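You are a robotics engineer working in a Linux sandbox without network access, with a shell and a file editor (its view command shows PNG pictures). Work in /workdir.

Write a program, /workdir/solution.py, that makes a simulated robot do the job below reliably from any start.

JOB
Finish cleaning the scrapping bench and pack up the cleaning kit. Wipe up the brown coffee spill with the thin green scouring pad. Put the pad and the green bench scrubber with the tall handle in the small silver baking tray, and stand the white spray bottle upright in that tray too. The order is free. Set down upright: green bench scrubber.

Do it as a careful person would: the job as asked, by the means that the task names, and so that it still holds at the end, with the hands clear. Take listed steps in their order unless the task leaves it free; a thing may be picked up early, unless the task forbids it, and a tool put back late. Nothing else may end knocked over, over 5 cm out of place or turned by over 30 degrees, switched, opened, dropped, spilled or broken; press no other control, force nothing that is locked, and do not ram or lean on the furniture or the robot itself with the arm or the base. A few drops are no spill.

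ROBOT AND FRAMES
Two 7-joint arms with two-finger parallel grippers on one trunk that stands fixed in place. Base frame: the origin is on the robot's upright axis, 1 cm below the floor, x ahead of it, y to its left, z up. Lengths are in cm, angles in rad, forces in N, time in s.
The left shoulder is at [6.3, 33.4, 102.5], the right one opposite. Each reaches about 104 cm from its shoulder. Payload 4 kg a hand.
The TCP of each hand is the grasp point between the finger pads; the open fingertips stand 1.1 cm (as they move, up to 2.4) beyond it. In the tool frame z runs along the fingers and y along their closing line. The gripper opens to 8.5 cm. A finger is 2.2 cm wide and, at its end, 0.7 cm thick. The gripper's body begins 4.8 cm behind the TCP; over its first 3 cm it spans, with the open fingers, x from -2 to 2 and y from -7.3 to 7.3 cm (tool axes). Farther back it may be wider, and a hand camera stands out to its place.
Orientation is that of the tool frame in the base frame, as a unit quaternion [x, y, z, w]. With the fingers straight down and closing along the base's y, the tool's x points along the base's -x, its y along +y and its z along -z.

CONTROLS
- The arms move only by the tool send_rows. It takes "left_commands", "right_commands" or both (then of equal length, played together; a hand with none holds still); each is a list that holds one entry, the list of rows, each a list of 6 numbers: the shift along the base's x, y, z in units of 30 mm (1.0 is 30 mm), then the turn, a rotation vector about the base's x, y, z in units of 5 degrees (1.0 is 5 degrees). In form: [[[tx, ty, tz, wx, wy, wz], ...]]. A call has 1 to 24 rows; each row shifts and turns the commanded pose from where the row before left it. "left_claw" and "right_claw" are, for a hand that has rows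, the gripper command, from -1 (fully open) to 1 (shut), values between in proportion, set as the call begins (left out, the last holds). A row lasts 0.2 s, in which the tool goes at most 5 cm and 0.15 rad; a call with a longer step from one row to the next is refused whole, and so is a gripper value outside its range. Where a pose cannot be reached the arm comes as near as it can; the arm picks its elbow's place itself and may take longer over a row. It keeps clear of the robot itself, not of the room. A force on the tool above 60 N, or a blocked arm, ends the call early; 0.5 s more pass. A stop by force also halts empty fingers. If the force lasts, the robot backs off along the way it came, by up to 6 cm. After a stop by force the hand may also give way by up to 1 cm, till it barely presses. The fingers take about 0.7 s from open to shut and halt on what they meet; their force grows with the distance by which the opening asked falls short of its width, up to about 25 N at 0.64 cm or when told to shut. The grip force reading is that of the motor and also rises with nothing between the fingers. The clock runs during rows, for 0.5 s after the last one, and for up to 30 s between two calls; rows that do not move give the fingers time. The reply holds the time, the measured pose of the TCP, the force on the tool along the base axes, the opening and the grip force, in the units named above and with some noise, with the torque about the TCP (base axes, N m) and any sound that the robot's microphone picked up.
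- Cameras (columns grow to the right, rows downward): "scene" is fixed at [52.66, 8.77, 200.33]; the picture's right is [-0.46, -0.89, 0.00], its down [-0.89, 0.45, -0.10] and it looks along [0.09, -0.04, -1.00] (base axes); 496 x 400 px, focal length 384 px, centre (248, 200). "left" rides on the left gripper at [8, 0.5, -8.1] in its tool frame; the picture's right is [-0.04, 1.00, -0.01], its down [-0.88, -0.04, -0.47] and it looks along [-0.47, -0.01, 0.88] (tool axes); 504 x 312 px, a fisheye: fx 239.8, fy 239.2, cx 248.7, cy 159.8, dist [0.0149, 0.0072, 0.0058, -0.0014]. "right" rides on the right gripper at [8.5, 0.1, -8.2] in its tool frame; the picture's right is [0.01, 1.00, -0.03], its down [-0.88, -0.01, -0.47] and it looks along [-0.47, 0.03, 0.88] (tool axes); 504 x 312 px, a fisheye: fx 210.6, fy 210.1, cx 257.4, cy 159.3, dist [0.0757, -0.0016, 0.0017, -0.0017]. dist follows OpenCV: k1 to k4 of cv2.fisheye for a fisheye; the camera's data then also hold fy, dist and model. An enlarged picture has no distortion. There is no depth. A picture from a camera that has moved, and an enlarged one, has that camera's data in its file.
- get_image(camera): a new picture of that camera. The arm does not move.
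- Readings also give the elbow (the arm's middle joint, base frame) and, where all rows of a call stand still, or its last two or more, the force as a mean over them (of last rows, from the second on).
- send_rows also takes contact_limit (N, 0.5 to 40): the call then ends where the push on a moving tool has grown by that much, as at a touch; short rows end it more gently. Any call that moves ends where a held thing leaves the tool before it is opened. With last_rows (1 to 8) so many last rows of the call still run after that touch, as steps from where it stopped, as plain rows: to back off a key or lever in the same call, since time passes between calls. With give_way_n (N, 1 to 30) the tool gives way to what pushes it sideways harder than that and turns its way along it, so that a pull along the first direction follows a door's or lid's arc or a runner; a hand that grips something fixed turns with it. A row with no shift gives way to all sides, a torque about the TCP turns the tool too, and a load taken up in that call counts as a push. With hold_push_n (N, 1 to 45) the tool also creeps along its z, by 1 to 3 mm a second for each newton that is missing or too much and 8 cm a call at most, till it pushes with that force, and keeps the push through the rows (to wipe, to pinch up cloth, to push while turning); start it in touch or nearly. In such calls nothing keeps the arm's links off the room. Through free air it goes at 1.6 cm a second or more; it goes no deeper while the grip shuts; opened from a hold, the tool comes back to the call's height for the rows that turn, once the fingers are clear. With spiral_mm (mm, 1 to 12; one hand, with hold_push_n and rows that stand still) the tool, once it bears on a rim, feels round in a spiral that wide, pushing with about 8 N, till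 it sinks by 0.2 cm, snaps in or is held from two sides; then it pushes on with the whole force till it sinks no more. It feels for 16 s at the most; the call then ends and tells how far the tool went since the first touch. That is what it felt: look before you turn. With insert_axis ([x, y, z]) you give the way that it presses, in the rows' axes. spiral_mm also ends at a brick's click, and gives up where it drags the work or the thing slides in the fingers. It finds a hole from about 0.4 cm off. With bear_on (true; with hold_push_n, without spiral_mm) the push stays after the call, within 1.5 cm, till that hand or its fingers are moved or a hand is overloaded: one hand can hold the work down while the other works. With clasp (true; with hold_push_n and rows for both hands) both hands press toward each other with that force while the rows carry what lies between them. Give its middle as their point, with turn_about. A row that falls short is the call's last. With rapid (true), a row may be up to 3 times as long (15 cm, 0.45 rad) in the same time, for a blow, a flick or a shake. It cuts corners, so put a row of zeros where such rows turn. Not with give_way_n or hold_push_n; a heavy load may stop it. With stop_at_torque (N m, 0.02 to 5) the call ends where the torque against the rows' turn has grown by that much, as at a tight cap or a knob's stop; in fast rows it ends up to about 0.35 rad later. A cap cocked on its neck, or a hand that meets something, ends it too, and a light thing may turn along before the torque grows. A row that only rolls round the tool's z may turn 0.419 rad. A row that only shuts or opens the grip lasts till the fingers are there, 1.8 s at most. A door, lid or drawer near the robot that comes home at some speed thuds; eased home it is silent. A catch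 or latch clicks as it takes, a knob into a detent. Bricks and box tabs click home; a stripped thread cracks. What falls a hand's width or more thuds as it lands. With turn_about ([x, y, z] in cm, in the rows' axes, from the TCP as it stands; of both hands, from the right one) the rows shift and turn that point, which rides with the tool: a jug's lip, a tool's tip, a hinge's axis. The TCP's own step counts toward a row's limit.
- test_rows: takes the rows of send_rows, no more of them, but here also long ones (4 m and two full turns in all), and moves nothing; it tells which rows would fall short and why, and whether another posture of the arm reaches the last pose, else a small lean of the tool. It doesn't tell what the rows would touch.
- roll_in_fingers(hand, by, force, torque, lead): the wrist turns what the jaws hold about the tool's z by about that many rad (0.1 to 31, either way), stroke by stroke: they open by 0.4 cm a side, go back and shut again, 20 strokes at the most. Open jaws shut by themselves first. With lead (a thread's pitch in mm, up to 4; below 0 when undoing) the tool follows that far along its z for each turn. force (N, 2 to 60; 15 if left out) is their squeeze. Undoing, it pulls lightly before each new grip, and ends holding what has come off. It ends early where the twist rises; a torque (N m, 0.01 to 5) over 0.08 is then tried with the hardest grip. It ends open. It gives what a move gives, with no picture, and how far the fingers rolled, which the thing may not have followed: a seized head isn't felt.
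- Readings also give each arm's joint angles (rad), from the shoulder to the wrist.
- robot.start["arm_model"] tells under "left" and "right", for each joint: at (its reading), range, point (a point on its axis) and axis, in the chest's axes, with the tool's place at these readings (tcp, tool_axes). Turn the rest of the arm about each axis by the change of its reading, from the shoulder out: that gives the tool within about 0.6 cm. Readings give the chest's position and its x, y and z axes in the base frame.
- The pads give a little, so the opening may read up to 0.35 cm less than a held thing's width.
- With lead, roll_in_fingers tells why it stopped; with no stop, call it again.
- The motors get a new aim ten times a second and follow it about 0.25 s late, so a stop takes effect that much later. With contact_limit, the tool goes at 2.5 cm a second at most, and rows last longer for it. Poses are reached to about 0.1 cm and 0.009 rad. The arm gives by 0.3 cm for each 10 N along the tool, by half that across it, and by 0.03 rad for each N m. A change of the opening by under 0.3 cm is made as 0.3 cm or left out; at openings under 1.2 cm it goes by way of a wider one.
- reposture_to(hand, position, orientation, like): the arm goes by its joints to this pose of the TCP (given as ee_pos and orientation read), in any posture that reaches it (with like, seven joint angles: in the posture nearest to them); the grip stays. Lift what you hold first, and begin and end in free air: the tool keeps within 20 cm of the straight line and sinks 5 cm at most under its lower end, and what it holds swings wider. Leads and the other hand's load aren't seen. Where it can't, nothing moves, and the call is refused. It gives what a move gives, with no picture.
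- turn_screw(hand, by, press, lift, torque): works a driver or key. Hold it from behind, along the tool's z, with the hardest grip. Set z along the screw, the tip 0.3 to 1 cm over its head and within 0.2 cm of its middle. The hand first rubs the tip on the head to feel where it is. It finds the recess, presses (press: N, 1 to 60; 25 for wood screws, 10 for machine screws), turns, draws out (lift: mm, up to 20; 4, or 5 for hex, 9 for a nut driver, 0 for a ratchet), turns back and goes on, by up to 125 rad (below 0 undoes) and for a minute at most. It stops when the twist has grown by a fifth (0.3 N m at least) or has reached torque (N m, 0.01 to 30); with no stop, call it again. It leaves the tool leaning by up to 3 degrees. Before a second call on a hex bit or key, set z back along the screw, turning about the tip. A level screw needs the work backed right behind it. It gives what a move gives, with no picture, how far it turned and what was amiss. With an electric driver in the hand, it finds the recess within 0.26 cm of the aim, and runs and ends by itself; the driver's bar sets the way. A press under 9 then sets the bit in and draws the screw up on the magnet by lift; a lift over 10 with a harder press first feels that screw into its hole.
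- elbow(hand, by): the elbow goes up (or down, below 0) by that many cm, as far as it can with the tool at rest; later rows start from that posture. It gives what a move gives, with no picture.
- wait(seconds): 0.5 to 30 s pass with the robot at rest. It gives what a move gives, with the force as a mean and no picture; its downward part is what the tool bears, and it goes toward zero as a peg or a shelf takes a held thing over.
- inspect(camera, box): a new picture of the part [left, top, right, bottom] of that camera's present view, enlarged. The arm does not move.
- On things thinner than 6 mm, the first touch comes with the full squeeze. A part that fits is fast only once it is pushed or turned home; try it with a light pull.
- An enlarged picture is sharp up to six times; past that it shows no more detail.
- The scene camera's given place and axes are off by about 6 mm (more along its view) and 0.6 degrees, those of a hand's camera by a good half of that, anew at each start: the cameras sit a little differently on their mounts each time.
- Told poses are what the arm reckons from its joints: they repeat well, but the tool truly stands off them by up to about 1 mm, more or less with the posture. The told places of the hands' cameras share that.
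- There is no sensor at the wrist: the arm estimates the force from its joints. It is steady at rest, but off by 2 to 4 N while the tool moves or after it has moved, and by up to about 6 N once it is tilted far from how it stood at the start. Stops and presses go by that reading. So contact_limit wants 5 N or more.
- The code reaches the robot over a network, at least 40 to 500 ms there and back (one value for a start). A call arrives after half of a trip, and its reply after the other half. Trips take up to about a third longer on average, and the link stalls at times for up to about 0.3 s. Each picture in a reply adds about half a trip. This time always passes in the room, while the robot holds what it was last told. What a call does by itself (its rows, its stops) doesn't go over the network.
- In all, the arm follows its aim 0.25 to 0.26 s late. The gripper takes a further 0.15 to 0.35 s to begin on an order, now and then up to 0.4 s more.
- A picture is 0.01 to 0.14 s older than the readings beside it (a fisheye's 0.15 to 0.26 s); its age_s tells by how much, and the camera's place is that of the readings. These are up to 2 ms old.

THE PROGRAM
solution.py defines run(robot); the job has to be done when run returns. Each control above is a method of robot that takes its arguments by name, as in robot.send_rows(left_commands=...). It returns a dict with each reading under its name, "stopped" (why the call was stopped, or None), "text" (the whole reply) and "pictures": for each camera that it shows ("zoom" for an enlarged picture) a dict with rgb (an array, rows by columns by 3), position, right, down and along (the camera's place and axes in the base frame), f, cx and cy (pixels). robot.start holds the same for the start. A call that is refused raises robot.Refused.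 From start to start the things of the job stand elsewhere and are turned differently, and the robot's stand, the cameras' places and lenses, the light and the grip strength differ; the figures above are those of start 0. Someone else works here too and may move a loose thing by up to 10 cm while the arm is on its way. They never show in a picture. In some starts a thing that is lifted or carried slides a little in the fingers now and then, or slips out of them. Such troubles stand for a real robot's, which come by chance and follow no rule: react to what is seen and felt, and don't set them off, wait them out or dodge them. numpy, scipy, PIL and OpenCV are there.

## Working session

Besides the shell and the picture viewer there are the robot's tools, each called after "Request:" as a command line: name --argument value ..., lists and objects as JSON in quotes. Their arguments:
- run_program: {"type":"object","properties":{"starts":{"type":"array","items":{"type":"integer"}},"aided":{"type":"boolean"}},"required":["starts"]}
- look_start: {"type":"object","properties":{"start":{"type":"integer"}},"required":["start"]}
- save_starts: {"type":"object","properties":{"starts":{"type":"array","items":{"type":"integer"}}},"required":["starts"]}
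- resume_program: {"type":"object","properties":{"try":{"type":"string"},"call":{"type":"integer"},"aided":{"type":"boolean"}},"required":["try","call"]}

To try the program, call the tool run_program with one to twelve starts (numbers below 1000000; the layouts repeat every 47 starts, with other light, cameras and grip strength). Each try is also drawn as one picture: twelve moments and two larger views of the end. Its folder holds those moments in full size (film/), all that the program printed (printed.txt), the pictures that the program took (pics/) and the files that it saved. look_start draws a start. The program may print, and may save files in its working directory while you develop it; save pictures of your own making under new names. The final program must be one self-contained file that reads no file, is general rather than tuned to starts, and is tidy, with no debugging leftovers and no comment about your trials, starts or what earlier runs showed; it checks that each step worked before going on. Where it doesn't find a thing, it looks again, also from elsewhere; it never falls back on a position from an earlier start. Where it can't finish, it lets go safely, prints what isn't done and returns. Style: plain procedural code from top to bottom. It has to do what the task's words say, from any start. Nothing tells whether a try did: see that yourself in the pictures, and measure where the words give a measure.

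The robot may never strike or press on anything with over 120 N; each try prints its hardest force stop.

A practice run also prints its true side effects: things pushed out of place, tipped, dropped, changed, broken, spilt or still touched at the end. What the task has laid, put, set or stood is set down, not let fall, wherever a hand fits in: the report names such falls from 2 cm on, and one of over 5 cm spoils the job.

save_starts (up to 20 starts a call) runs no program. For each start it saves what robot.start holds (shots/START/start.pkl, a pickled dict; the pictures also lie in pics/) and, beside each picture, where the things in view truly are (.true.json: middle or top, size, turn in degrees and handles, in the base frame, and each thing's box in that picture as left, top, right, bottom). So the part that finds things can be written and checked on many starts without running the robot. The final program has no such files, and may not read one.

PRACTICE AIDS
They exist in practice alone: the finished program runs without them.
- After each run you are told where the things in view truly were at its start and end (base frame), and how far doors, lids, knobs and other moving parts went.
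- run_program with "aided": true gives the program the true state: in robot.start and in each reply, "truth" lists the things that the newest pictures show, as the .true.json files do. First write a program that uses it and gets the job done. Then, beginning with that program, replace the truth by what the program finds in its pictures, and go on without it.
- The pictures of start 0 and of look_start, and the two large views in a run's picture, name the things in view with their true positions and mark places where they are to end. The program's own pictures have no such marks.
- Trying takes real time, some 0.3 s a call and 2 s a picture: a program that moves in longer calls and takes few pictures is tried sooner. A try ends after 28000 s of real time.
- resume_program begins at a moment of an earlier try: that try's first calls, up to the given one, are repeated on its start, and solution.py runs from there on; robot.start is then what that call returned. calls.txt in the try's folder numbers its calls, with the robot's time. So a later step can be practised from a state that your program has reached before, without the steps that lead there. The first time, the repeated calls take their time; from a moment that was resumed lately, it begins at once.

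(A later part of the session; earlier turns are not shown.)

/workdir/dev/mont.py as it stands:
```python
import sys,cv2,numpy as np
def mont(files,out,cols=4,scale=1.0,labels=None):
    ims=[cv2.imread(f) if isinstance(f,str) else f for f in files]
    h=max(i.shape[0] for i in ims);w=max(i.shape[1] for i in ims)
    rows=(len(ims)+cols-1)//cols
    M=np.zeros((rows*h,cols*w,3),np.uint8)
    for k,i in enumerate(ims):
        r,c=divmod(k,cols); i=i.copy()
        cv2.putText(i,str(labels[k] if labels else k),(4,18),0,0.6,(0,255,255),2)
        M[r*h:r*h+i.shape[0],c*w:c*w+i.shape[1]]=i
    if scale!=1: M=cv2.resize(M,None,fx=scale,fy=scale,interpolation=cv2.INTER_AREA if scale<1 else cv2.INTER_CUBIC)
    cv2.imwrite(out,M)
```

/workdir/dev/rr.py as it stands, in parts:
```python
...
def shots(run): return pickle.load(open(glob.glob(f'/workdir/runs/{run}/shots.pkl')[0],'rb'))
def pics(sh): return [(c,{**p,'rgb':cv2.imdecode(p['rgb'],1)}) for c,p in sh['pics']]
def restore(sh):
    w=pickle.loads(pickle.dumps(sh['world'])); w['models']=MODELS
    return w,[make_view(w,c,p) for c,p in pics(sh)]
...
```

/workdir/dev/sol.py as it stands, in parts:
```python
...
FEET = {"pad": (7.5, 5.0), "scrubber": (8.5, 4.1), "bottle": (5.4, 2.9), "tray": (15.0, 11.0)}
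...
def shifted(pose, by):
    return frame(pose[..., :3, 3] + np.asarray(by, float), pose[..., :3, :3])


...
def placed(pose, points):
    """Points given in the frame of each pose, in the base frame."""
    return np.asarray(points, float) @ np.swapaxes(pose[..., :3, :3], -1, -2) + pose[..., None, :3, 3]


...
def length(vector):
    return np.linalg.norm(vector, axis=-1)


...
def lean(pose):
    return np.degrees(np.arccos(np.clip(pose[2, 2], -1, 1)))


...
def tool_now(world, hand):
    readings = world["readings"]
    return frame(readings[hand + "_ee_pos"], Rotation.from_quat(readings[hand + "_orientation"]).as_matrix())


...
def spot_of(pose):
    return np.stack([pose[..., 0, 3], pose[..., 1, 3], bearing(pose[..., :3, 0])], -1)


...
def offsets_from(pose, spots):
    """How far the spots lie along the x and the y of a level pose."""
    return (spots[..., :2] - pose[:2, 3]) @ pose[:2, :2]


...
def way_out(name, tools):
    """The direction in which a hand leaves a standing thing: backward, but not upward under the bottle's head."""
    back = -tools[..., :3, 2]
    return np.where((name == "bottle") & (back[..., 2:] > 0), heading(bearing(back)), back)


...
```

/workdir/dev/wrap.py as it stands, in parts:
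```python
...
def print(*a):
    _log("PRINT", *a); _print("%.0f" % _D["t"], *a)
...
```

```bash
cd /workdir/dev; cat src/65_slide.py src/70_pad.py
```

```text
# ---------------------------------------------------------------- sliding the pad

def dense(corners, step):
    """Evenly spaced spots along a line through the corners."""
    corners = np.array(corners)
    marks = np.append(0, np.cumsum(length(np.diff(corners, axis=0) * (1, 1, 0.1)) + 1e-6))
    spaced = np.linspace(0, marks[-1], int(marks[-1] / step) + 2)
    return np.column_stack([np.interp(spaced, marks, values) for values in corners.T])


def pad_tightness(world, spots):
    """The cost of how near the pad comes, at these spots, to other things and to the bench's edge."""
    depth = offsets_from(world["poses"]["bench"], spots)[..., 0]
    cost = unease(depth - 1.0, 4.0) + unease(60 - depth - FEET["pad"][0], 2.0)
    cost += unease(foot_gap("pad", spots, "tray", spot_of(world["poses"]["tray"])), 5.0)
    return cost + sum(unease(foot_gap("pad", spots, name, spot_of(world["poses"][name])), 9.0) for name in TALL)


def pad_route(world, goals, costs):
    """The corners of a clear way for the pad to one of the goal spots, or None. It turns only while it slides.

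    It does not squeeze past a tall thing, since that can be set aside.
    """
    start = spot_of(world["poses"]["pad"])
    chosen = np.resize(cheapest(costs + length((goals - start)[:, :2]) / 5, 80), 240)
    goals = np.column_stack([goals[chosen, :2], start[2] + wrap(goals[chosen, 2] - start[2], 180), costs[chosen]])

    def cost_of(routes):
        legs, turns = length(np.diff(routes[..., :2], axis=1)), np.abs(np.diff(routes[..., 2], axis=1))
        tight = pad_tightness(world, np.linspace(routes[:, :-1, :3], routes[:, 1:, :3], 24, axis=2))
        each = legs * (1 + tight.mean(2)) / 5 + turns / 25 + np.maximum(turns - 3 - 2.2 * legs, 0) / 2
        return each.sum(1) + worsening(tight.reshape(len(routes), -1)).max(1) + routes[:, -1, 3]

    spread = np.outer((0, 1, 1, 0), (8, 8, 20, 0))
    routes = np.linspace(np.append(start, 0), goals, 4, axis=1)
    routes[80:] += 1.5 * spread * RANDOM.standard_normal(routes[80:].shape)
    corners = improve(cost_of, routes, spread, rounds=20, keep=60)[0][0, :, :3]
    way = dense(corners, 0.5)
    squeeze = worsening(np.maximum(pad_tightness(world, way), 4.0))
    beside = np.min([foot_gap("pad", way, name, spot_of(world["poses"][name])) for name in TALL], axis=0) < 5
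    return corners if np.all(squeeze < np.where(beside, 2 + 2 * world["troubles"], 12)) else None


def fingers_on_pad(pad, tools, width):
    """Where the middle between the fingertips is, and how far the outer one lies inside the pad's rim."""
    tips = placed(tools, [(0, side * (width / 2 + 0.5), fingertip(width)) for side in (-1, 1)])
    tips = tips - np.sign(tools[:, None, 2, :1].round(1)) * 1.1 * tools[:, None, :3, 0]
    return tips.mean(1), (FEET["pad"] - np.abs(offsets_from(pad, tips))).min((1, 2))


def sliding_costs(world, hand, joints, tools, width, route):
    """For fingers that rest on the pad: for how many spots of its route they can stay, and at what mean cost."""
    motions = on_bench(world, route) @ np.linalg.inv(on_bench(world, route[0]))
    costs = along(world, hand, joints, motions @ tools[:, None], width, ["pad", "bench"])[1]
    middles = placed(motions, fingers_on_pad(world["poses"]["pad"], tools, width)[0]).swapaxes(0, 1)
    borne = offsets_from(world["poses"]["bench"], middles)[..., 0] > 1.3
    usable = np.cumprod((costs < 18) & borne, axis=1)
    return usable.sum(1), (costs * usable).sum(1) / np.maximum(usable.sum(1), 1)


def plan_press(world, route):
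    """The best way to put two fingertips on the pad for its route, or None."""
    pad, plans = world["poses"]["pad"], []
    places = np.array([(0, 0), (2.5, 0), (-2.5, 0), (0, 2.2), (0, -2.2)])
    azimuth, pitch, place = combinations(np.arange(0, 360, 15), (33, 40, 50, 62, 75, 90), np.arange(len(places)))
    points = placed(pad, np.column_stack([places[place], np.full(len(place), PAD_THICKNESS)]))
    for hand, width in zip(*combinations(HANDS, (8.0, 4.5))):
        tools = frame(rotation=aim(spot_of(pad)[2] + azimuth, pitch))
        tools = shifted(tools, points - fingers_on_pad(pad, tools, width)[0])
        liking = ((90 - pitch) / 35) ** 2 + 0.7 * length(places[place]) + (8 - width) * (0.3 + np.ptp(route[:, 2]) / 40)
        fitting = np.flatnonzero(fingers_on_pad(pad, tools, width)[1] > 1.6)
        joints, costs = stance(world, hand, shifted(tools[fitting], HOVER * UP), width, ["pad"])
        costs += liking[fitting] + np.abs(joints - joints_now(world, hand)).max(1)
        chosen = cheapest(costs, 100)
        if len(chosen):
            tools = tools[fitting[chosen]]
            lasts, mean = sliding_costs(world, hand, joints[chosen], tools, width, route)
            totals = costs[chosen] + mean + 10 * (1 - lasts / len(route)) + BLOCKED * (lasts < 2)
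            plans += [{"cost": totals[best], "hand": str(hand), "width": width, "joints": joints[chosen[best]],
                       "tool": tools[best], "lasts": lasts[best]} for best in cheapest(totals, 1)]
    return best_plan(plans)


def press_pad(robot, world, plan):
    """Put the fingertips on the pad, if it still lies where the plan had it."""
    hand, before = plan["hand"], world["poses"]["pad"]
    lift_fingers(robot, world)
    set_jaws(robot, world, hand, plan["width"])
    reach_out(robot, world, hand, plan["joints"])
    require(look(robot, world, "pad", FEET), "the pad is out of sight")
    tool = shifted(plan["tool"], (world["poses"]["pad"] - before)[:3, 3])
    if apart(tool, plan["tool"]) < 2 and fingers_on_pad(world["poses"]["pad"], tool[None], plan["width"])[1][0] > 1.2:
        world["pressing"] = hand
        touch_down(robot, world, hand, tool, 6)
        require(look(robot, world, "pad", cameras=("scene", hand)), "the pad is out of sight")


def hold_lasts(world, route):
    """For how many spots of the pad's route the fingers can stay on it as they are."""
    hand = world["pressing"]
    if hand:
        tools, width = tool_now(world, hand)[None], opening(world, hand)
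        if fingers_on_pad(world["poses"]["pad"], tools, width)[1][0] > 1.0:
            return sliding_costs(world, hand, joints_now(world, hand)[None], tools, width, route)[0][0]
    return 0


def drag(robot, world, corners):
    """Slide the pad along the first stretch of a way, less far where it is tight; tells whether a hand has room."""
    route = dense(corners, 3.0)
    if hold_lasts(world, route) < min(len(route), 3):
        plan = plan_press(world, route)
        if plan is None:
            return False
        press_pad(robot, world, plan)
    hand, lasts = world["pressing"], hold_lasts(world, route)
    if lasts < 2 or length((spot_of(world["poses"]["pad"]) - route[0])[:2]) > 2:
        return True
    spots = dense(route[:lasts], SLIDE_STEP)
    poses = on_bench(world, spots[np.cumsum(1 + pad_tightness(world, spots).clip(0, 4) / 4) < STROKE / SLIDE_STEP])
    path, before = poses[1:] @ np.linalg.inv(poses[0]) @ tool_now(world, hand), world["poses"]["pad"]
    follow(robot, world, hand, path)
    world["poses"]["pad"] = expected = poses[-1] @ np.linalg.inv(poses[0]) @ before
    require(look(robot, world, "pad", cameras=("scene", hand)), "the pad is out of sight")
    if length((world["poses"]["pad"] - expected)[:2, 3]) > 0.3 + 0.3 * length((expected - before)[:2, 3]):
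        lift_fingers(robot, world)
    return True


def slide_pad(robot, world, places, tolerance):
    """Slide the pad to one of the places, stroke by stroke; what stands in its way is set aside."""
    poses, costs = places(world, "pad")
    for _ in range(16):
        goals, spot = spot_of(poses), spot_of(world["poses"]["pad"])
        require(np.any(costs < BLOCKED), "there is no place to slide the pad to")
        near = (length((goals - spot)[:, :2]) < tolerance) & (np.abs(wrap(goals[:, 2] - spot[2], 180)) < 8)
        if np.any(near & (costs < costs.min() + 25)):
            return
        corners = pad_route(world, goals, costs)
        if corners is None or not drag(robot, world, corners):
            way = dense([spot, goals[costs.argmin()]] if corners is None else corners, 3.0)
            gaps = {name: foot_gap("pad", way, name, spot_of(world["poses"][name])).min() for name in TALL}
            set_aside(robot, world, sorted(TALL, key=gaps.get))
            poses, costs = places(world, "pad")
    raise RuntimeError("the pad does not follow the fingers")


def over_spill(world, name):
    """Poses at which the pad covers the spill, and their costs."""
    offsets = np.column_stack(combinations(np.arange(-4, 5, 2), np.arange(-4, 5, 2), np.arange(0, 180, 15)))
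    spots = (world["spill"].min(0) + world["spill"].max(0)) / 2 + offsets
    poses = on_bench(world, spots)
    bare = (np.abs(placed(np.linalg.inv(poses), world["spill"])[..., :2]) - FEET[name]).max((1, 2))
    return poses, 6 * np.maximum(bare + 1.0, 0) ** 2 + length(offsets[:, :2]) / 2 + pad_tightness(world, spots)


def wipe_spill(robot, world):
    """Rub the pad to and fro over the spill, then draw it off so that the cameras see what is left."""
    slide_pad(robot, world, over_spill, 1.3)
    middle = spot_of(world["poses"]["pad"])
    rubs = middle + np.linspace(1, 0, 9)[:, None, None] * RUBBING @ turn("z", middle[2]).T
    roomy = pad_tightness(world, rubs) < max(pad_tightness(world, middle), 5.0) + 0.1
    corners = rubs[roomy.argmax(0), np.arange(len(RUBBING))]
    for way in (corners[:3], corners[3:]):
        spot = spot_of(world["poses"]["pad"])
        way[:, 2] = spot[2] + wrap(middle[2] - spot[2], 180)
        require(drag(robot, world, np.vstack([spot, way])), "no hand has room to rub")
    slide_pad(robot, world, edge_places, 0.6)


# ---------------------------------------------------------------- putting the pad in the tray

def pinch_grip(roll):
    """The tool's pose in the pad's frame when the jaws hold one end of it by its faces."""
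    return frame((1.0 - FEET["pad"][0], 0, PAD_THICKNESS / 2), aim(0, 0, roll))


def laying_path(roll):
    """Tool poses in the laid pad's frame: its far edge comes down, then the lower finger lets its near edge down."""
    def sloping(slope):
        return frame((FEET["pad"][0], 0, 0), turn("y", slope)) @ frame((-FEET["pad"][0], 0, 0))

    slope = np.linspace(50, 7, 16)
    pitch, under = np.interp(slope, (7, 28), (60, 50)), np.interp(slope, (7, 50), (1.3, 3.3))
    rotation, lifted_side = aim(0, pitch, roll), aim(0, pitch)[:, :, 0]
    near_edge = placed(sloping(slope[:, None]), [(-FEET["pad"][0], 0, 0)])[:, 0]
    ahead = (under - fingertip(LAYING_WIDTH))[:, None] * rotation[:, :, 2]
    letting = near_edge + ahead + LAYING_WIDTH / 2 * lifted_side
    touching, out = sloping(50) @ pinch_grip(roll), frame(letting[-1] + (-1.5, 0, 0.3), rotation[-1])
    return np.array([shifted(touching, HOVER * UP), touching, *frame(letting, rotation), out, shifted(out, (-1, 0, 6))])


def plan_laying(world, hand, roll, places):
    """The cost, the joint angles over it and the pose of the best of the places to lay the pad at."""
    poses, costs = places
    require(len(poses), "the tray has no room for the pad")
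    paths = poses[:, None] @ laying_path(roll)[[0, 1, 7, 12, 17, 18, 19]]
    joints, _ = stance(world, hand, paths[:, 0], LAYING_WIDTH, ["pad"])
    costs = costs + along(world, hand, joints, paths, LAYING_WIDTH, ["pad", "bench"])[1].max(1)
    best = np.argmin(costs + 2 * bool(world["load"]) * np.abs(joints - joints_now(world, hand)).max(1))
    return {"cost": costs[best], "joints": joints[best], "pose": poses[best]}


def plan_pinches(world, poses):
    """For each pose of the pad at the bench's edge, the best way to pinch it there."""
    places, options = tray_places(world, "pad"), []
    for hand, roll in zip(*combinations(HANDS, (90, -90))):
        tools = poses @ pinch_grip(roll)
        joints, costs = stance(world, hand, backed(tools, 7.0), PINCH_WIDTH)
        paths = np.stack([tools, shifted(tools, 10 * UP)], 1)
        costs += along(world, hand, joints, paths, PINCH_WIDTH, ["pad"])[1].max(1)
        laying = plan_laying(world, hand, roll, places)
        costs += laying["cost"] + 2 * np.abs(laying["joints"] - joints).max(1)
        options.append([{"cost": cost, "hand": str(hand), "roll": roll, "joints": angles}
                        for cost, angles in zip(costs, joints)])
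    return [best_plan(plans) for plans in zip(*options)]


def edge_places(world, name):
    """Poses at which one end of the pad juts out over the bench's edge, and their costs.

    A pose costs more where the pad cannot be pinched at one next to it, or at its own if that is near.
    """
    slants = np.arange(-30, 31, 10)
    poses, present = on_edge_grid(world, PAD_BEHIND_EDGE, slants, 3), pad_from_edge(world)
    own, *costs = [plan["cost"] for plan in plan_pinches(world, np.concatenate([[present], poses]))]
    costs = np.reshape(costs, (-1, len(slants)))
    costs = costs + np.minimum(ndimage.maximum_filter(costs, 3), BLOCKED) / 100 + (slants / 20) ** 2
    costs = costs.ravel() + BLOCKED * (own >= BLOCKED) * (apart(poses, present) < 2.5)
    return poses, costs + pad_tightness(world, spot_of(poses))


def pad_from_edge(world):
    """The pad's pose, taken with its x away from the bench's edge."""
    pad = world["poses"]["pad"]
    return pad @ frame(rotation=turn("z", 180 * (pad[:3, 0] @ world["poses"]["bench"][:3, 0] < 0)))


def pinch_pad(robot, world):
    """Take the pad by the end that juts out, and lift it in over the bench."""
    plan = plan_pinches(world, pad_from_edge(world)[None])[0]
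    require(plan["cost"] < BLOCKED, "no hand can pinch the pad")
    hand, grip = plan["hand"], pinch_grip(plan["roll"])
    lift_fingers(robot, world)
    set_jaws(robot, world, hand, PINCH_WIDTH)
    reach_out(robot, world, hand, plan["joints"])
    require(look(robot, world, "pad"), "the pad is out of sight")
    tool = pad_from_edge(world) @ grip
    require(apart(backed(tool, 7.0), tool_now(world, hand)) < 2.5, "the pad has moved")
    move(robot, world, hand, backed(tool, 2.5), step=1.0)
    move(robot, world, hand, tool, step=0.5, contact_limit=9)
    if not shut_on(robot, world, hand, "pad", pad_from_edge(world)):
        set_jaws(robot, world, hand, PINCH_WIDTH)
        move(robot, world, hand, backed(tool, 7.0))
        raise RuntimeError("the jaws missed the pad")
    world["load"]["roll"] = plan["roll"]
    move(robot, world, hand, shifted(tool_now(world, hand), 9 * UP), step=1.0)
    move(robot, world, hand, shifted(backed(tool_now(world, hand), -4.0), UP))


def lay_pad(robot, world):
    """Lay the pinched pad down in the tray."""
    load, hand = world["load"], world["load"]["hand"]
    for attempt in range(4):
        require(holding(world), "the pad slipped out of the fingers")
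        look(robot, world, "pad", FEET)
        plan = plan_laying(world, hand, load["roll"], tray_places(world, "pad"))
        require(plan["cost"] < BLOCKED, "the hand has no room to lay the pad down")
        path = plan["pose"] @ laying_path(load["roll"])
        if apart(path[0], tool_now(world, hand)) < 2.5:
            break
        require(attempt < 3, "the pad does not come to rest over its place")
        travel(robot, world, hand, plan["joints"])
    off_grip = np.linalg.inv(pinch_grip(load["roll"])) @ load["grip"]
    move(robot, world, hand, path[0] @ off_grip, step=1.0)
    move(robot, world, hand, shifted(path[1] @ off_grip, 0.1 * UP), step=0.5, contact_limit=8)
    world["load"], world["poses"]["pad"] = {}, plan["pose"]
    follow(robot, world, hand, between(tool_now(world, hand), path[2] @ off_grip, 4), LAYING_WIDTH)
    follow(robot, world, hand, path[3:-2] @ between(off_grip, frame(), len(path) - 5))
    move(robot, world, hand, path[-2], step=0.4)
    move(robot, world, hand, path[-1], step=1.0)


def off_rim(world):
    """The shift that takes the pad off the tray's rim, to the side where its middle is; None if it is not on it."""
    pad, tray = world["poses"]["pad"], world["poses"]["tray"]
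    middle, gaps = offsets_from(tray, spot_of(pad)), wall_gaps(world, "pad", spot_of(pad))
    if over_tray(world, pad):
        axis, gap, side = gaps.argmin(), gaps.min(), -1
    else:
        axis, side = np.argmax(np.abs(middle) - TRAY_ROOM), 1
        gap = foot_gap("pad", spot_of(pad), "tray", spot_of(tray))
    if gap > (1.0 if lean(pad) > LEVEL else -0.8):
        return None
    return (2.5 - gap) * side * np.sign(middle[axis]) * tray[:3, axis]


def plan_nudge(world, goal, height):
    """How two fingertips, so high over the bench, best push the pad toward a goal spot by its edge; or None."""
    spot, plans = spot_of(world["poses"]["pad"]), []
    pad, goal = on_bench(world, [spot, (*goal[:2], spot[2] + wrap(goal[2] - spot[2], 180))], height)
    toward = 90 * np.round(bearing(offsets_from(pad, spot_of(goal))) / 90)
    pitch, roll = combinations((90, 78, 66, 56), (0, 180))
    tools = (frame(-extent("pad", np.zeros(3), toward) * heading(toward), aim(toward + 180, pitch))
             @ frame((1.1, 0, -fingertip(CLEAR_WIDTH)), turn("z", roll[:, None])))
    behind = shifted(pad, -(1.0 + height / 2) * heading(spot[2] + toward))
    paths = np.array([shifted(behind, HOVER * UP), behind, pad, *between(pad, goal, 2)]) @ tools[:, None]
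    for hand in HANDS:
        joints, costs = stance(world, hand, paths[:, 0], CLEAR_WIDTH)
        spared = ["pad", "bench"] + ["tray"] * (height > TRAY_HEIGHT)
        costs += along(world, hand, joints, paths, CLEAR_WIDTH, spared)[1].max(1) + (90 - pitch) / 10
        plans += [{"cost": costs[best] + apart(pad, goal), "hand": hand, "joints": joints[best], "path": paths[best]}
                  for best in cheapest(costs, 1)]
    return best_plan(plans)


def nudge_pad(robot, world, goals, height):
    """Push the pad toward one of the goal spots by its edge: pressing on it would drag the light tray along."""
    plan, before = best_plan([plan_nudge(world, goal, height) for goal in goals]), world["poses"]["pad"]
    if plan is None:
        set_aside(robot, world, sorted(TALL, key=lambda name: length((world["poses"][name] - before)[:3, 3])))
        return
    set_jaws(robot, world, plan["hand"], CLEAR_WIDTH)
    reach_out(robot, world, plan["hand"], plan["joints"])
    require(look(robot, world, "pad", FEET), "the pad is out of sight")
    require(length((world["poses"]["pad"] - before)[:2, 3]) < 2, "the pad has moved")
    for tool in plan["path"][1:]:
        if not move(robot, world, plan["hand"], tool, step=0.5, contact_limit=7):
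            break
    move(robot, world, plan["hand"], shifted(tool_now(world, plan["hand"]), HOVER * UP), step=1.0)


def pack_pad(robot, world):
    """Bring the pad on toward a place in the tray that leaves room for the other things."""
    pad, shift, (poses, costs) = world["poses"]["pad"], off_rim(world), tray_places(world, "pad")
    if shift is not None:
        nudge_pad(robot, world, [spot_of(pad) + shift], TRAY_HEIGHT + 0.35)
    elif over_tray(world, pad) or not len(poses):
        nudge_pad(robot, world, spot_of(poses)[costs < costs.min(initial=BLOCKED) + 25], TRAY_FLOOR + 0.3)
    else:
        slide_pad(robot, world, edge_places, 0.8)
        pinch_pad(robot, world)
        lay_pad(robot, world)
```

```bash
cd /workdir; cat shots/0/pics/000_scene.true.json | head -c 2500; echo; ls runs | wc -l; ls runs | sed 's/_start.*//' | uniq -c | tr '\n' ' '
```

```text
{"time_s": 0.0, "things": [{"name": "scouring pad", "centre": [84.2, -5.9, 93.4], "size": [15.0, 10.0, 0.9], "yaw": 164.0, "tilt": 0, "foot_top_z": [93.0, 93.9], "box": [219, 90, 262, 146]}, {"name": "baking tray", "centre": [62.2, 25.4, 93.9], "size": [30.0, 22.0, 2.0], "yaw": 24.0, "tilt": 0, "foot_top_z": [92.9, 94.9], "box": [109, 174, 240, 301]}, {"name": "bench scrubber", "centre": [90.3, 11.6, 103.1], "size": [17.0, 8.2, 20.6], "yaw": 59.0, "tilt": 0, "foot_top_z": [92.8, 113.4], "box": [145, 100, 207, 142]}, {"name": "sanitiser bottle", "centre": [83.4, -25.4, 106.4], "size": [11.1, 5.8, 27.0], "yaw": -67.0, "tilt": 0, "foot_top_z": [92.9, 119.9], "box": [287, 33, 330, 106]}]}
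206
      1 003       1 004       1 005       1 006       1 007       1 008       1 009       1 010       1 011       1 012      12 013       4 014      12 015       1 016       1 017       8 018      12 019       8 020       8 021       1 022       8 023      10 024      12 025       4 026       8 027      12 028       7 029       1 030       1 031       1 032       1 033       1 034       8 036      10 037      12 038       1 039       4 040       1 041      12 042       1 043       1 044       1 045       1 046       1 047      10 048 
```

```bash
cd /workdir/dev; cat > t29.py <<'EOF'
from rr import *
import re,json
seen={}
for f in sorted(glob.glob('/workdir/runs/0[2-4]*/shots.pkl'),reverse=True):
    run=f.split('/')[3]
    if run[:3]<'025': continue
    n=int(re.search(r'start(\d+)',run)[1])%47
    if n in seen and seen[n][1]: continue
    SH=shots(run)
    ws=[s for s in SH if 'stretch' in s['world']]
    if not ws: continue
    w=ws[0]['world']; T=SH[-1]['truth']; B=w['poses']['bench']
    oth={k:placed(np.linalg.inv(B),[v['centre']])[0].round() for k,v in T.items() if k not in FEET}
    seen[n]=(run,oth,np.round(w['stretch']),placed(np.linalg.inv(B),[[0,0,0]])[0].round(),round(spot_of(B)[2]),offsets_from(B,w['marks']).round()[:4,1])
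for n in sorted(seen): print(n,*seen[n])
EOF
python t29.py
```

```text
0 026_start47 {'trigger': array([ 40., -16.,  23.])} [-32.  32.] [-43.   5. -92.] -1 [  0.  18. -19.  32.]
1 028_start142 {'trigger': array([23., 36., 23.]), 'lever': array([ 56., -72.,   5.]), 'plate': array([20., 90.,  1.]), 'pan': array([48., 85.,  5.])} [-34.  41.] [-44.  -2. -92.] -3 [-14.  18.  -2.  41.]
2 047_start4702 {'trigger': array([22.,  5., 23.]), 'plate': array([17., 61.,  1.]), 'mug': array([ 43., -27.,  60.])} [-55.  10.] [-46. -24. -92.] 0 [-55.  10.]
3 028_start144 {'trigger': array([25., 20., 23.]), 'basket': array([ 20.,  36., -15.]), 'mug': array([43., 23., 60.]), 'door': array([29., 19., 80.])} [-32.  39.] [-46.   3. -91.] -42 [-18.  39. -20.  25.]
4 025_start98 {'trigger': array([ 8., 24., 23.]), 'basket': array([ 29.,   4., -16.]), 'mug': array([43., 24., 60.])} [-31.  31.] [-45.  -0. -92.] -4 [ -7.  31. -24.  29.]
5 040_start4705 {'trigger': array([17., 14., 23.]), 'mug': array([43., 19., 60.]), 'basket': array([ 29.,  -1., -16.]), 'plate': array([21., 86.,  1.]), 'pan': array([48., 83.,  5.])} [-37.  40.] [-44.   0. -91.] -6 [-11.  40. -30.  18.]
6 040_start4706 {'trigger': array([22., 21., 23.]), 'lever': array([ 55., -72.,   5.])} [-33.  30.] [-42.   5. -91.] 1 [-18.  30. -12.  30.]
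7 025_start101 {'trigger': array([24., 27., 23.]), 'basket': array([ 29.,   1., -15.]), 'plate': array([21., 88.,  1.]), 'pan': array([45., 80.,  5.])} [-35.  28.] [-46.   8. -91.] 0 [-16.  23.  -8.  28.]
8 040_start4708 {'plate': array([21., 89.,  1.]), 'basket': array([ 29.,   2., -16.]), 'lever': array([ 55., -73.,   5.]), 'trigger': array([30., 21., 23.]), 'door': array([34., 17., 80.])} [-34.  39.] [-42.  -0. -91.] -3 [ -7.  39. -31.  17.]
9 025_start103 {'trigger': array([27., 24., 23.]), 'basket': array([ 29.,   0., -16.]), 'plate': array([ 20., 113.,   1.]), 'mug': array([ 43., -19.,  60.]), 'pan': array([51., 83.,  5.]), 'lever': array([ 55., -75.,   5.])} [-37.  32.] [-43.   5. -91.] 0 [  5. -37.  32.  31.]
10 028_start151 {'trigger': array([ 4., 45., 22.]), 'basket': array([ 29.,  12., -16.]), 'lever': array([ 55., -64.,   5.])} [-25.  44.] [-46.  13. -92.] -4 [ -3.  17. -12.  44.]
11 036_start105 {'trigger': array([26., 21., 23.]), 'basket': array([ 29.,  -5., -16.])} [-41.  19.] [-46.  -8. -92.] -7 [ -2.  19. -14.  14.]
12 042_start4712 {'trigger': array([21., 43., 24.]), 'door': array([34., 16., 81.]), 'lever': array([ 55., -73.,   6.]), 'basket': array([ 23.,  37., -14.]), 'plate': array([21., 86.,  2.])} [-34.  43.] [-45. -13. -91.] -38 [  6.  25. -30.  43.]
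13 042_start4713 {'trigger': array([25., 29., 23.]), 'mug': array([ 43., -16.,  59.]), 'basket': array([ 29.,   4., -16.]), 'plate': array([21., 91.,  1.])} [-32.  26.] [-45.  -4. -93.] -6 [-11.  20.  -9.  26.]
14 042_start4714 {'door': array([34., 26., 80.]), 'trigger': array([20., 23., 23.]), 'basket': array([ 29.,  11., -16.])} [-25.  27.] [-46.   9. -91.] 1 [ -5. -22.  27.  20.]
15 042_start4715 {'lever': array([ 55., -77.,   5.]), 'trigger': array([26., 31., 23.]), 'basket': array([ 20.,  30., -15.]), 'door': array([34., 13., 80.])} [-38.  28.] [-44.  -2. -91.] -50 [-12.  13.   1.  28.]
16 042_start4716 {'trigger': array([27.,  8., 23.]), 'basket': array([ 20.,  28., -15.]), 'pan': array([50., 73.,  5.]), 'lever': array([ 55., -79.,   5.]), 'door': array([34., 11., 80.])} [-40.  37.] [-46.   3. -92.] -42 [-10.  37. -28.  15.]
17 042_start4717 {'trigger': array([25., 27., 23.]), 'basket': array([ 29.,  -0., -16.]), 'plate': array([21., 87.,  1.]), 'pan': array([51., 79.,  5.])} [-37.  30.] [-45.   3. -91.] -1 [-11.  15.  -4.  30.]
18 042_start4718 {'trigger': array([21., 37., 23.]), 'plate': array([20., 87.,  1.]), 'lever': array([ 55., -77.,   6.])} [-38.  30.] [-42.  -3. -92.] 4 [  1. -29.  29.  30.]
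19 043_start4719 {'trigger': array([24., 44., 23.]), 'lever': array([ 55., -65.,   5.]), 'mug': array([43.,  4., 60.])} [-26.  41.] [-44.  15. -93.] 0 [ -7.  30. -20.  41.]
20 042_start4720 {'plate': array([20., 72.,  1.]), 'pan': array([48., 70.,  5.]), 'trigger': array([28., 16., 23.]), 'basket': array([ 29., -10., -16.])} [-46.  31.] [-43.  -6. -93.] 6 [-22.  31.  -7.  18.]
21 042_start4721 {'trigger': array([26., 15., 23.]), 'door': array([34., 17., 80.]), 'basket': array([ 29.,   5., -16.])} [-33.  19.] [-50.  11. -93.] 5 [ -2.  19. -18.  18.]
22 042_start4722 {'trigger': array([25., 32., 24.]), 'basket': array([ 29.,  -4., -15.]), 'mug': array([42.,  2., 60.])} [-41.  27.] [-46.  -1. -92.] -1 [-21.  -5.  27.  24.]
23 042_start4723 {'trigger': array([15., 43., 23.]), 'mug': array([43., -5., 60.]), 'lever': array([ 55., -74.,   5.]), 'basket': array([ 20.,  33., -15.]), 'pan': array([49., 83.,  5.])} [-35.  39.] [-46.   5. -92.] -39 [-12.  39. -25.  31.]
24 048_start4724 {'plate': array([20., 95.,  1.]), 'trigger': array([12., 23., 23.])} [-29.  29.] [-43.   5. -91.] 5 [ -7.  24. -16.  29.]
25 048_start4725 {'trigger': array([24., 24., 23.]), 'door': array([ 34., -21.,  80.]), 'plate': array([18., 80.,  1.]), 'pan': array([51., 71.,  5.]), 'basket': array([ 29.,  -6., -15.])} [-42.  31.] [-44.  -6. -91.] 3 [ -8.  31. -23.  19.]
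26 048_start4726 {'door': array([ 34., -20.,  79.]), 'plate': array([23., 84.,  0.]), 'basket': array([ 29.,  -6., -16.]), 'trigger': array([28., 16., 22.]), 'lever': array([ 55., -81.,   5.]), 'pan': array([49., 73.,  4.])} [-41.  34.] [-45.  -2. -93.] 5 [  8.  34. -40.  24.]
27 048_start4727 {'trigger': array([24., 21., 23.]), 'plate': array([26., 79.,  1.]), 'mug': array([ 43., -11.,  60.]), 'pan': array([51., 72.,  5.])} [-40.  24.] [-45.  -7. -93.] -3 [-22.  24.  -2.  20.]
28 048_start4728 {'trigger': array([18.,  2., 22.]), 'basket': array([ 29.,  -7., -16.]), 'lever': array([ 55., -82.,   5.])} [-43.  38.] [-44. -10. -93.] 5 [ -3.  38. -36.   8.]
29 048_start4729 {'door': array([ 34., -25.,  80.]), 'trigger': array([20., 18., 23.]), 'basket': array([ 29., -10., -15.]), 'plate': array([18., 72.,  1.]), 'pan': array([47., 71.,  5.]), 'mug': array([44., 92.,  5.])} [-47.  20.] [-43.  -6. -92.] -5 [-12.  18.  -7.  20.]
30 048_start4730 {'trigger': array([18.,  8., 23.]), 'basket': array([ 20.,  29., -15.]), 'plate': array([21., 84.,  1.]), 'pan': array([50., 80.,  5.]), 'lever': array([ 55., -78.,   5.]), 'door': array([ 34., -17.,  80.])} [-39.  43.] [-42.  -3. -91.] -3 [ -9.  43. -32.  17.]
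31 048_start4731 {'trigger': array([26., -2.,  2.]), 'basket': array([ 30.,  -4., -16.]), 'plate': array([15., 82.,  1.]), 'pan': array([51., 78.,  5.])} [-40.  25.] [-46. -10. -92.] -4 [  0.  25. -24.  10.]
32 048_start4732 {'trigger': array([17., 20., 23.]), 'basket': array([ 20.,  22., -15.]), 'lever': array([ 55., -85.,   5.]), 'mug': array([ 43., -17.,  60.]), 'plate': array([18., 74.,  1.]), 'pan': array([52., 73.,  5.])} [-46.  22.] [-47. -14. -92.] -2 [ -2.  22. -19.  18.]
33 048_start4733 {'trigger': array([24., 32., 23.]), 'door': array([ 34., -12.,  80.]), 'basket': array([ 29.,   3., -16.])} [-34.  26.] [-46.  -3. -93.] -6 [ -0.  22. -21.  26.]
36 036_start83 {'door': array([ 34., -26.,  80.]), 'trigger': array([18., -3., 23.]), 'plate': array([21., 73.,  1.]), 'basket': array([ 29., -12., -16.]), 'pan': array([46., 67.,  5.])} [-48.  29.] [-43. -13. -92.] 4 [ -3. -26.  29.   2.]
```

```bash
cd /workdir/dev; ls ../runs/048_start4728 ../runs/048_start4728/film; grep -n "stopped on its way" ../runs/048_start4728/log.txt; cat > t30.py <<'EOF'
from rr import *
out=[]
for run in ('048_start4728','042_start4715','042_start4723'):
    SH=shots(run); sh=[s for s in SH if 'stretch' in s['world']][0]; w,_=restore(sh); B=w['poses']['bench']; lev=np.array(SH[-1]['truth']['lever']['centre'])
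    best=[]
    for k,s in enumerate(SH):
        for c,p in pics(s):
            d=lev+(0,0,15)-np.array(p['position']); a=np.degrees(np.arccos(d@np.array(p['along'])/length(d)))
            if c!='scene': best.append((a,k,c))
    best.sort(); print(run,best[:4])
    for a,k,c in best[:1]+[(0,1,'scene')]:
        p=dict(pics(SH[k]))[c]; im=p['rgb'][:,:,::-1].copy(); out.append(cv2.resize(im,(560,400)))
cv2.imwrite('/tmp/v.png',np.vstack([np.hstack(out[i:i+2]) for i in (0,2,4)]))
EOF
python t30.py
```

```text
../runs/048_start4728:
calls.txt
film
film.png
log.txt
pics
printed.txt
shots.pkl
solution.py

../runs/048_start4728/film:
00_0s.png
01_42s.png
02_100s.png
03_143s.png
04_232s.png
05_310s.png
06_350s.png
07_377s.png
08_437s.png
09_474s.png
10_504s.png
11_509s.png
194: 148  306.1 PRINT Trouble: the right arm was stopped on its way
048_start4728 [(np.float64(24.682107463151812), 13, 'left'), (np.float64(25.919950037450622), 12, 'left'), (np.float64(34.49459174756071), 45, 'left'), (np.float64(34.50207728110094), 36, 'left')]
042_start4715 [(np.float64(20.72219820063321), 14, 'right'), (np.float64(21.543817911594328), 15, 'right'), (np.float64(32.32633572077685), 0, 'left'), (np.float64(32.32633572077685), 1, 'left')]
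042_start4723 [(np.float64(32.26075815227373), 6, 'left'), (np.float64(32.26217196305636), 24, 'left'), (np.float64(32.26477180307639), 0, 'left'), (np.float64(32.26477180307639), 12, 'left')]
```

View /tmp/v.png

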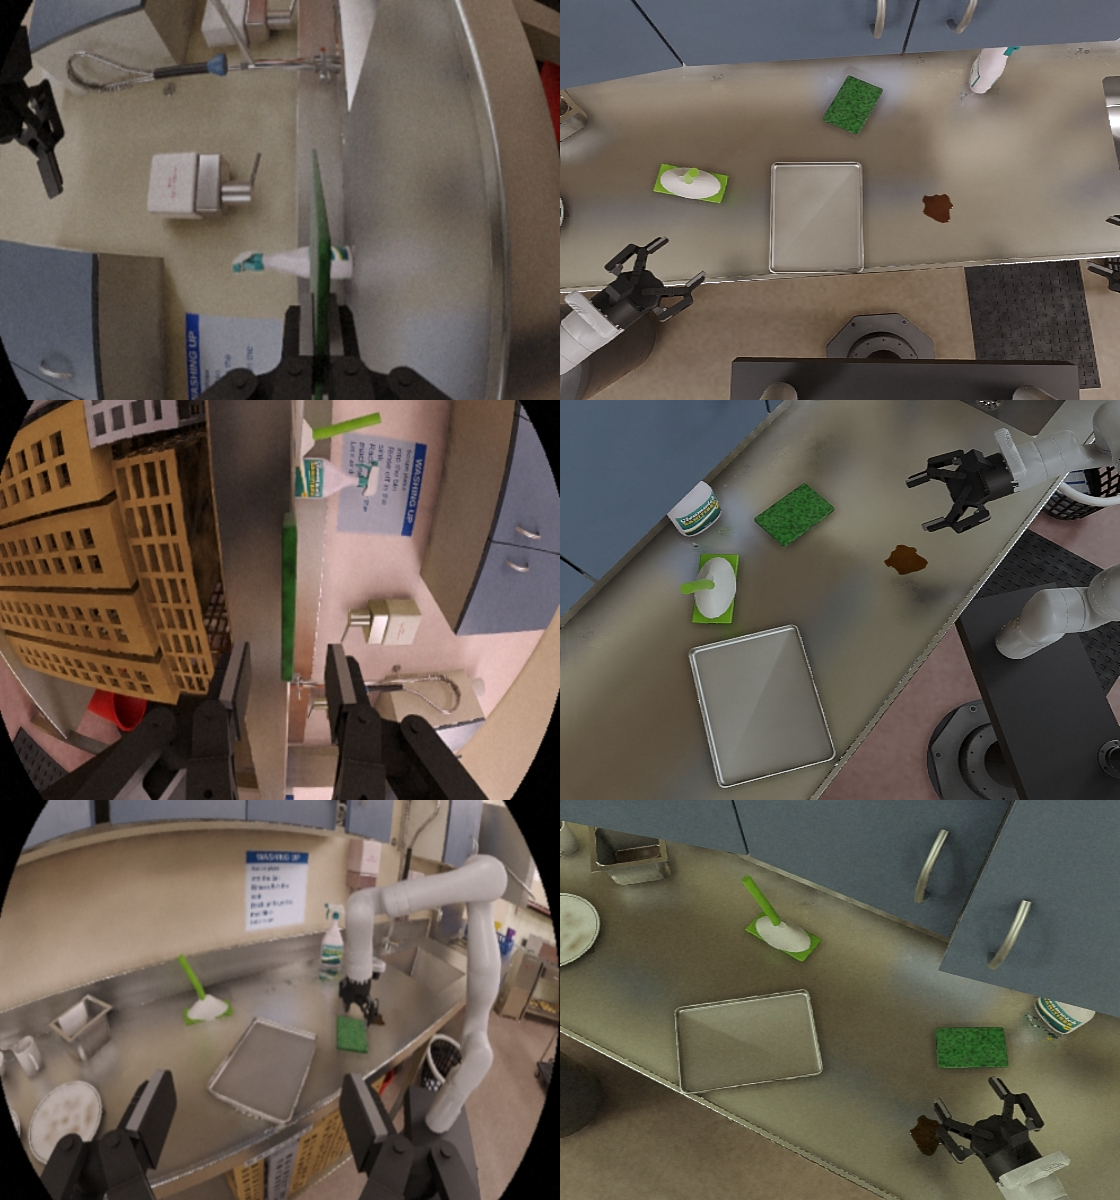

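```bash
cd /workdir/dev; cat > t31.py <<'EOF'
from rr import *
import re
rows=[]
for f in sorted(glob.glob('/workdir/runs/0[2-4]*/log.txt')):
    run=f.split('/')[3]
    if run[:3]<'025': continue
    L=open(f).read().split('\n'); S_=None
    for k,l in enumerate(L):
        if l.endswith('let_go'):
            seg=[]
            for x in L[k+1:]:
                if ' repo' in x or 'PRINT' in x or x.endswith('survey'): break
                seg.append(x)
            v=[int(m[1]) for x in seg if (m:=re.search(r'views #(\d+)',x))]
            S_=S_ or shots(run)
            if not v or v[-1]+1>=len(S_): continue
            name='bottle' if any('bottle' in x and 'err' in x for x in seg) else 'scrubber'
            hand=S_[v[0]]['pics'][-1][0]
            w0=S_[v[0]]['world']; pose=w0['poses'][name]; T=tool_now(w0,hand); way=way_out(name,T); start=shifted(T,-3.5*way)
            fol=[float(((S_[i+1]['world']['poses'][name]@np.linalg.inv(pose)@start-start)[:3,3]@way).round(1)) for i in v]
            le=[(round(lean(S_[i+1]['world']['poses'][name])),S_[i]['truth'].get(name,{}).get('tilt')) for i in v]
            rows.append((max(fol),run,l.split()[0],name,round(lean(pose)),fol,le,[m[1] for x in seg if (m:=re.search(r' m(0\.\d+)',x))]))
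print(len(rows))
for r in sorted(rows,reverse=True)[:18]: print(*r[1:])
print(sorted(float(x) for r in rows for x in r[-1])[:20])
EOF
python t31.py
```

```text
223
042_start4716 310 bottle 0 [1.5, 1.0] [(2, 1), (0, 0)] ['0.63']
042_start4719 120 bottle 11 [-0.0, -0.0, 0.9, 1.0] [(11, 10), (11, 10), (6, 13), (13, 13)] ['0.64', '0.61', '0.68']
026_start65 76 bottle 0 [0.8, 1.0] [(0, 0), (0, 0)] ['0.69']
041_start4702 149 bottle 4 [0.9, 0.9] [(1, 0), (0, 0)] ['0.65']
026_start47 161 scrubber 0 [0.8, 0.8] [(0, 0), (1, 0)] ['0.68']
026_start58 77 bottle 4 [0.7, 0.7] [(0, 0), (0, 0)] ['0.69']
026_start49 74 bottle 2 [0.4, 0.7] [(5, 0), (0, 0)] ['0.69']
048_start4727 239 bottle 91 [0.5, 0.6] [(92, 91), (90, 91)] ['0.61']
042_start4722 145 bottle 0 [0.6, 0.5] [(1, 0), (2, 0)] ['0.67']
036_start68 34 bottle 0 [0.6, 0.6] [(1, 0), (0, 0)] ['0.69']
028_start159 132 bottle 1 [0.6, -0.1] [(2, 1), (1, 0)] ['0.69']
026_start65 167 scrubber 1 [0.6, 0.6] [(0, 0), (0, 0)] ['0.69']
026_start58 157 scrubber 0 [0.6, 0.6] [(0, 0), (1, 0)] ['0.70']
026_start47 74 bottle 0 [0.6, 0.6] [(1, 0), (0, 0)] ['0.77']
040_start4702 147 bottle 0 [0.5, 0.5] [(1, 0), (0, 0)] ['0.59']
046_start4702 17 bottle 65 [0.4, -0.8] [(47, 91), (52, 91)] ['0.34']
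043_start4719 65 bottle 0 [0.4, 0.4] [(0, 0), (0, 0)] ['0.67']
043_start4719 18 bottle 5 [0.3, 0.4] [(2, 2), (0, 0)] ['0.63']
[0.1, 0.18, 0.29, 0.29, 0.3, 0.34, 0.53, 0.53, 0.57, 0.58, 0.59, 0.59, 0.59, 0.6, 0.6, 0.61, 0.61, 0.62, 0.62, 0.62]
```

```bash
cd /workdir/dev; for f in ../runs/0[2-4]*/log.txt; do awk -v F=$f '/let_go$/{on=1} / repo|survey$/{on=0} on&&/NOT FOUND/{print F, $0}' $f; done | cut -c9-170; n=$(grep -n "let_go" ../runs/048_start4731/log.txt | head -5); echo "$n"; cat res2.py; cat res3.py; cat drop2.py
```

```text
023_start47/log.txt  114  223.7     bottle NOT FOUND m0.72 [58.8 17.9 23.9] err [0.1 0.9 0.1] yaw -4.1 lean 0.5/1
024_start55/log.txt  108  241.5     bottle NOT FOUND m0.53 [79.9 -43.0 -161.7] err [1.5 -0.3 -0.1] yaw 2.3 lean 0.0/12
024_start63/log.txt   75  147.0     bottle NOT FOUND m0.50 [53.9 -90.8 114.7] err [0.6 -0.4 -0.4] yaw -3.3 lean 0.0/8
024_start63/log.txt   80  152.7     bottle NOT FOUND m0.52 [53.9 -90.8 114.7] err [0.6 -0.3 -0.4] yaw -3.3 lean 0.0/9
024_start63/log.txt   86  159.4     bottle NOT FOUND m0.51 [53.9 -90.8 114.7] err [0.5 -0.2 -0.5] yaw -3.3 lean 0.0/9
024_start66/log.txt   76  142.4     bottle NOT FOUND m0.68 [82.0 -34.5 120.3] err [-0.4 -0.6 -0.2] yaw -0.7 lean 0.0/2
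024_start66/log.txt   81  148.1     bottle NOT FOUND m0.67 [82.0 -34.5 120.3] err [-0.2 -0.5 -0.2] yaw -0.7 lean 0.0/1
024_start66/log.txt  126  221.3     bottle NOT FOUND m0.65 [79.7 -32.2 122.2] err [0.7 -1.0 -0.5] yaw 0.2 lean 0.0/7
024_start66/log.txt  131  226.9     bottle NOT FOUND m0.56 [79.7 -32.2 122.2] err [0.7 -0.3 -0.5] yaw 6.2 lean 0.0/2
024_start73/log.txt   75  148.9     bottle NOT FOUND m0.60 [93.0 -28.9 176.7] err [0.8 -0.3 0.1] yaw -4.3 lean 0.0/5
024_start73/log.txt   80  154.9     bottle NOT FOUND m0.58 [93.0 -28.9 176.7] err [0.8 -0.3 0.1] yaw -4.3 lean 0.0/5
024_start73/log.txt   86  162.9     bottle NOT FOUND m0.59 [93.0 -28.9 176.7] err [0.5 -0.2 0.0] yaw -4.3 lean 0.0/7
024_start73/log.txt   92  171.1     bottle NOT FOUND m0.61 [93.0 -28.9 176.7] err [2.1 -0.3 0.4] yaw -5.3 lean 0.0/0
024_start73/log.txt  129  245.4     bottle NOT FOUND m0.60 [90.6 -30.0 -178.8] err [0.6 -1.1 0.1] yaw 1.2 lean 0.0/5
042_start4719/log.txt  126  248.7     bottle NOT FOUND m0.64 [44.2 0.4 -115.7] err [1.2 -0.5 0.2] yaw -3.7 lean 11.4/13
042_start4719/log.txt  131  254.4     bottle NOT FOUND m0.61 [44.2 0.4 -115.7] err [0.9 -0.6 0.2] yaw -2.7 lean 11.4/14
048_start4731/log.txt  302  563.8     bottle NOT FOUND m0.60 [68.5 22.3 -105.3] err [-1.0 0.7 -0.2] yaw -23.3 lean 0.3/4
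048_start4731/log.txt  307  570.0     bottle NOT FOUND m0.53 [68.5 22.3 -105.3] err [-0.8 0.9 -0.2] yaw -19.3 lean 0.3/5
275: 204  397.9 let_go
328: 245  469.3 let_go
394: 296  556.0 let_go


_first = first_world
def first_world(start):
    w = _first(start); w["spill"] = np.zeros((0, 3)); w["marks"] = np.array([(60, -30, 0), (60, 35, 0)], float)
    w["poses"]["bottle"] = frame((90, 0, 92)); w["working"] = "left"
    return w
_LIMIT = 1500


def first_world(start):
    sh = _pk.load(open("/workdir/runs/042_start4719/shots.pkl", "rb"))
    w = sh[16]["world"]; w["models"] = build_models()
    w["readings"] = start; _D["world"] = w; w["load"].pop("troubles", 0)
    return w
_LIMIT = 1000

_LIMIT = 1400
_drops = {}
def _g(world): return _drops.setdefault("g", np.random.default_rng(int(abs(world["scene camera"][0]) * 977)))
def wipe_spill(robot, world):
    world["spill"] = world["spill"][:0]
_set = set_down
def set_down(robot, world, plan):
    load = world["load"]; h, name = load["hand"], load["name"]
    if name in _drops or "stops" not in plan: return _set(robot, world, plan)
    _drops[name] = 1; g = _g(world); st = plan["stops"]
    path = np.concatenate([*map(steps, st[:-1], st[1:])]); n = max(int(len(path) * g.uniform(0, .95)), 1)
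    follow(robot, world, h, path[:n])
    T = T0 = tool_now(world, h); P = T @ np.linalg.inv(load["grip"]); N = frame(T[:3, 3], P[:3, :3])
    side = -np.sign(P[:3, 1] @ world["poses"]["bench"][:3, 0])
    move(robot, world, h, N @ frame(rotation=turn("x", (24 if name == "bottle" else 50) * side)) @ np.linalg.inv(N) @ T)
    T = tool_now(world, h); follow(robot, world, h, [T, T, T, *steps(T, shifted(T, 12 * way_out(name, T)), 3)], 8.4)
    robot.wait(seconds=1); move(robot, world, h, frame(tool_now(world, h)[:3, 3], T0[:3, :3]))
    set_jaws(robot, world, h, 0)
    raise RuntimeError("test drop " + name)
for _n in ("rake", "get_at"): _wrap(_n)
```

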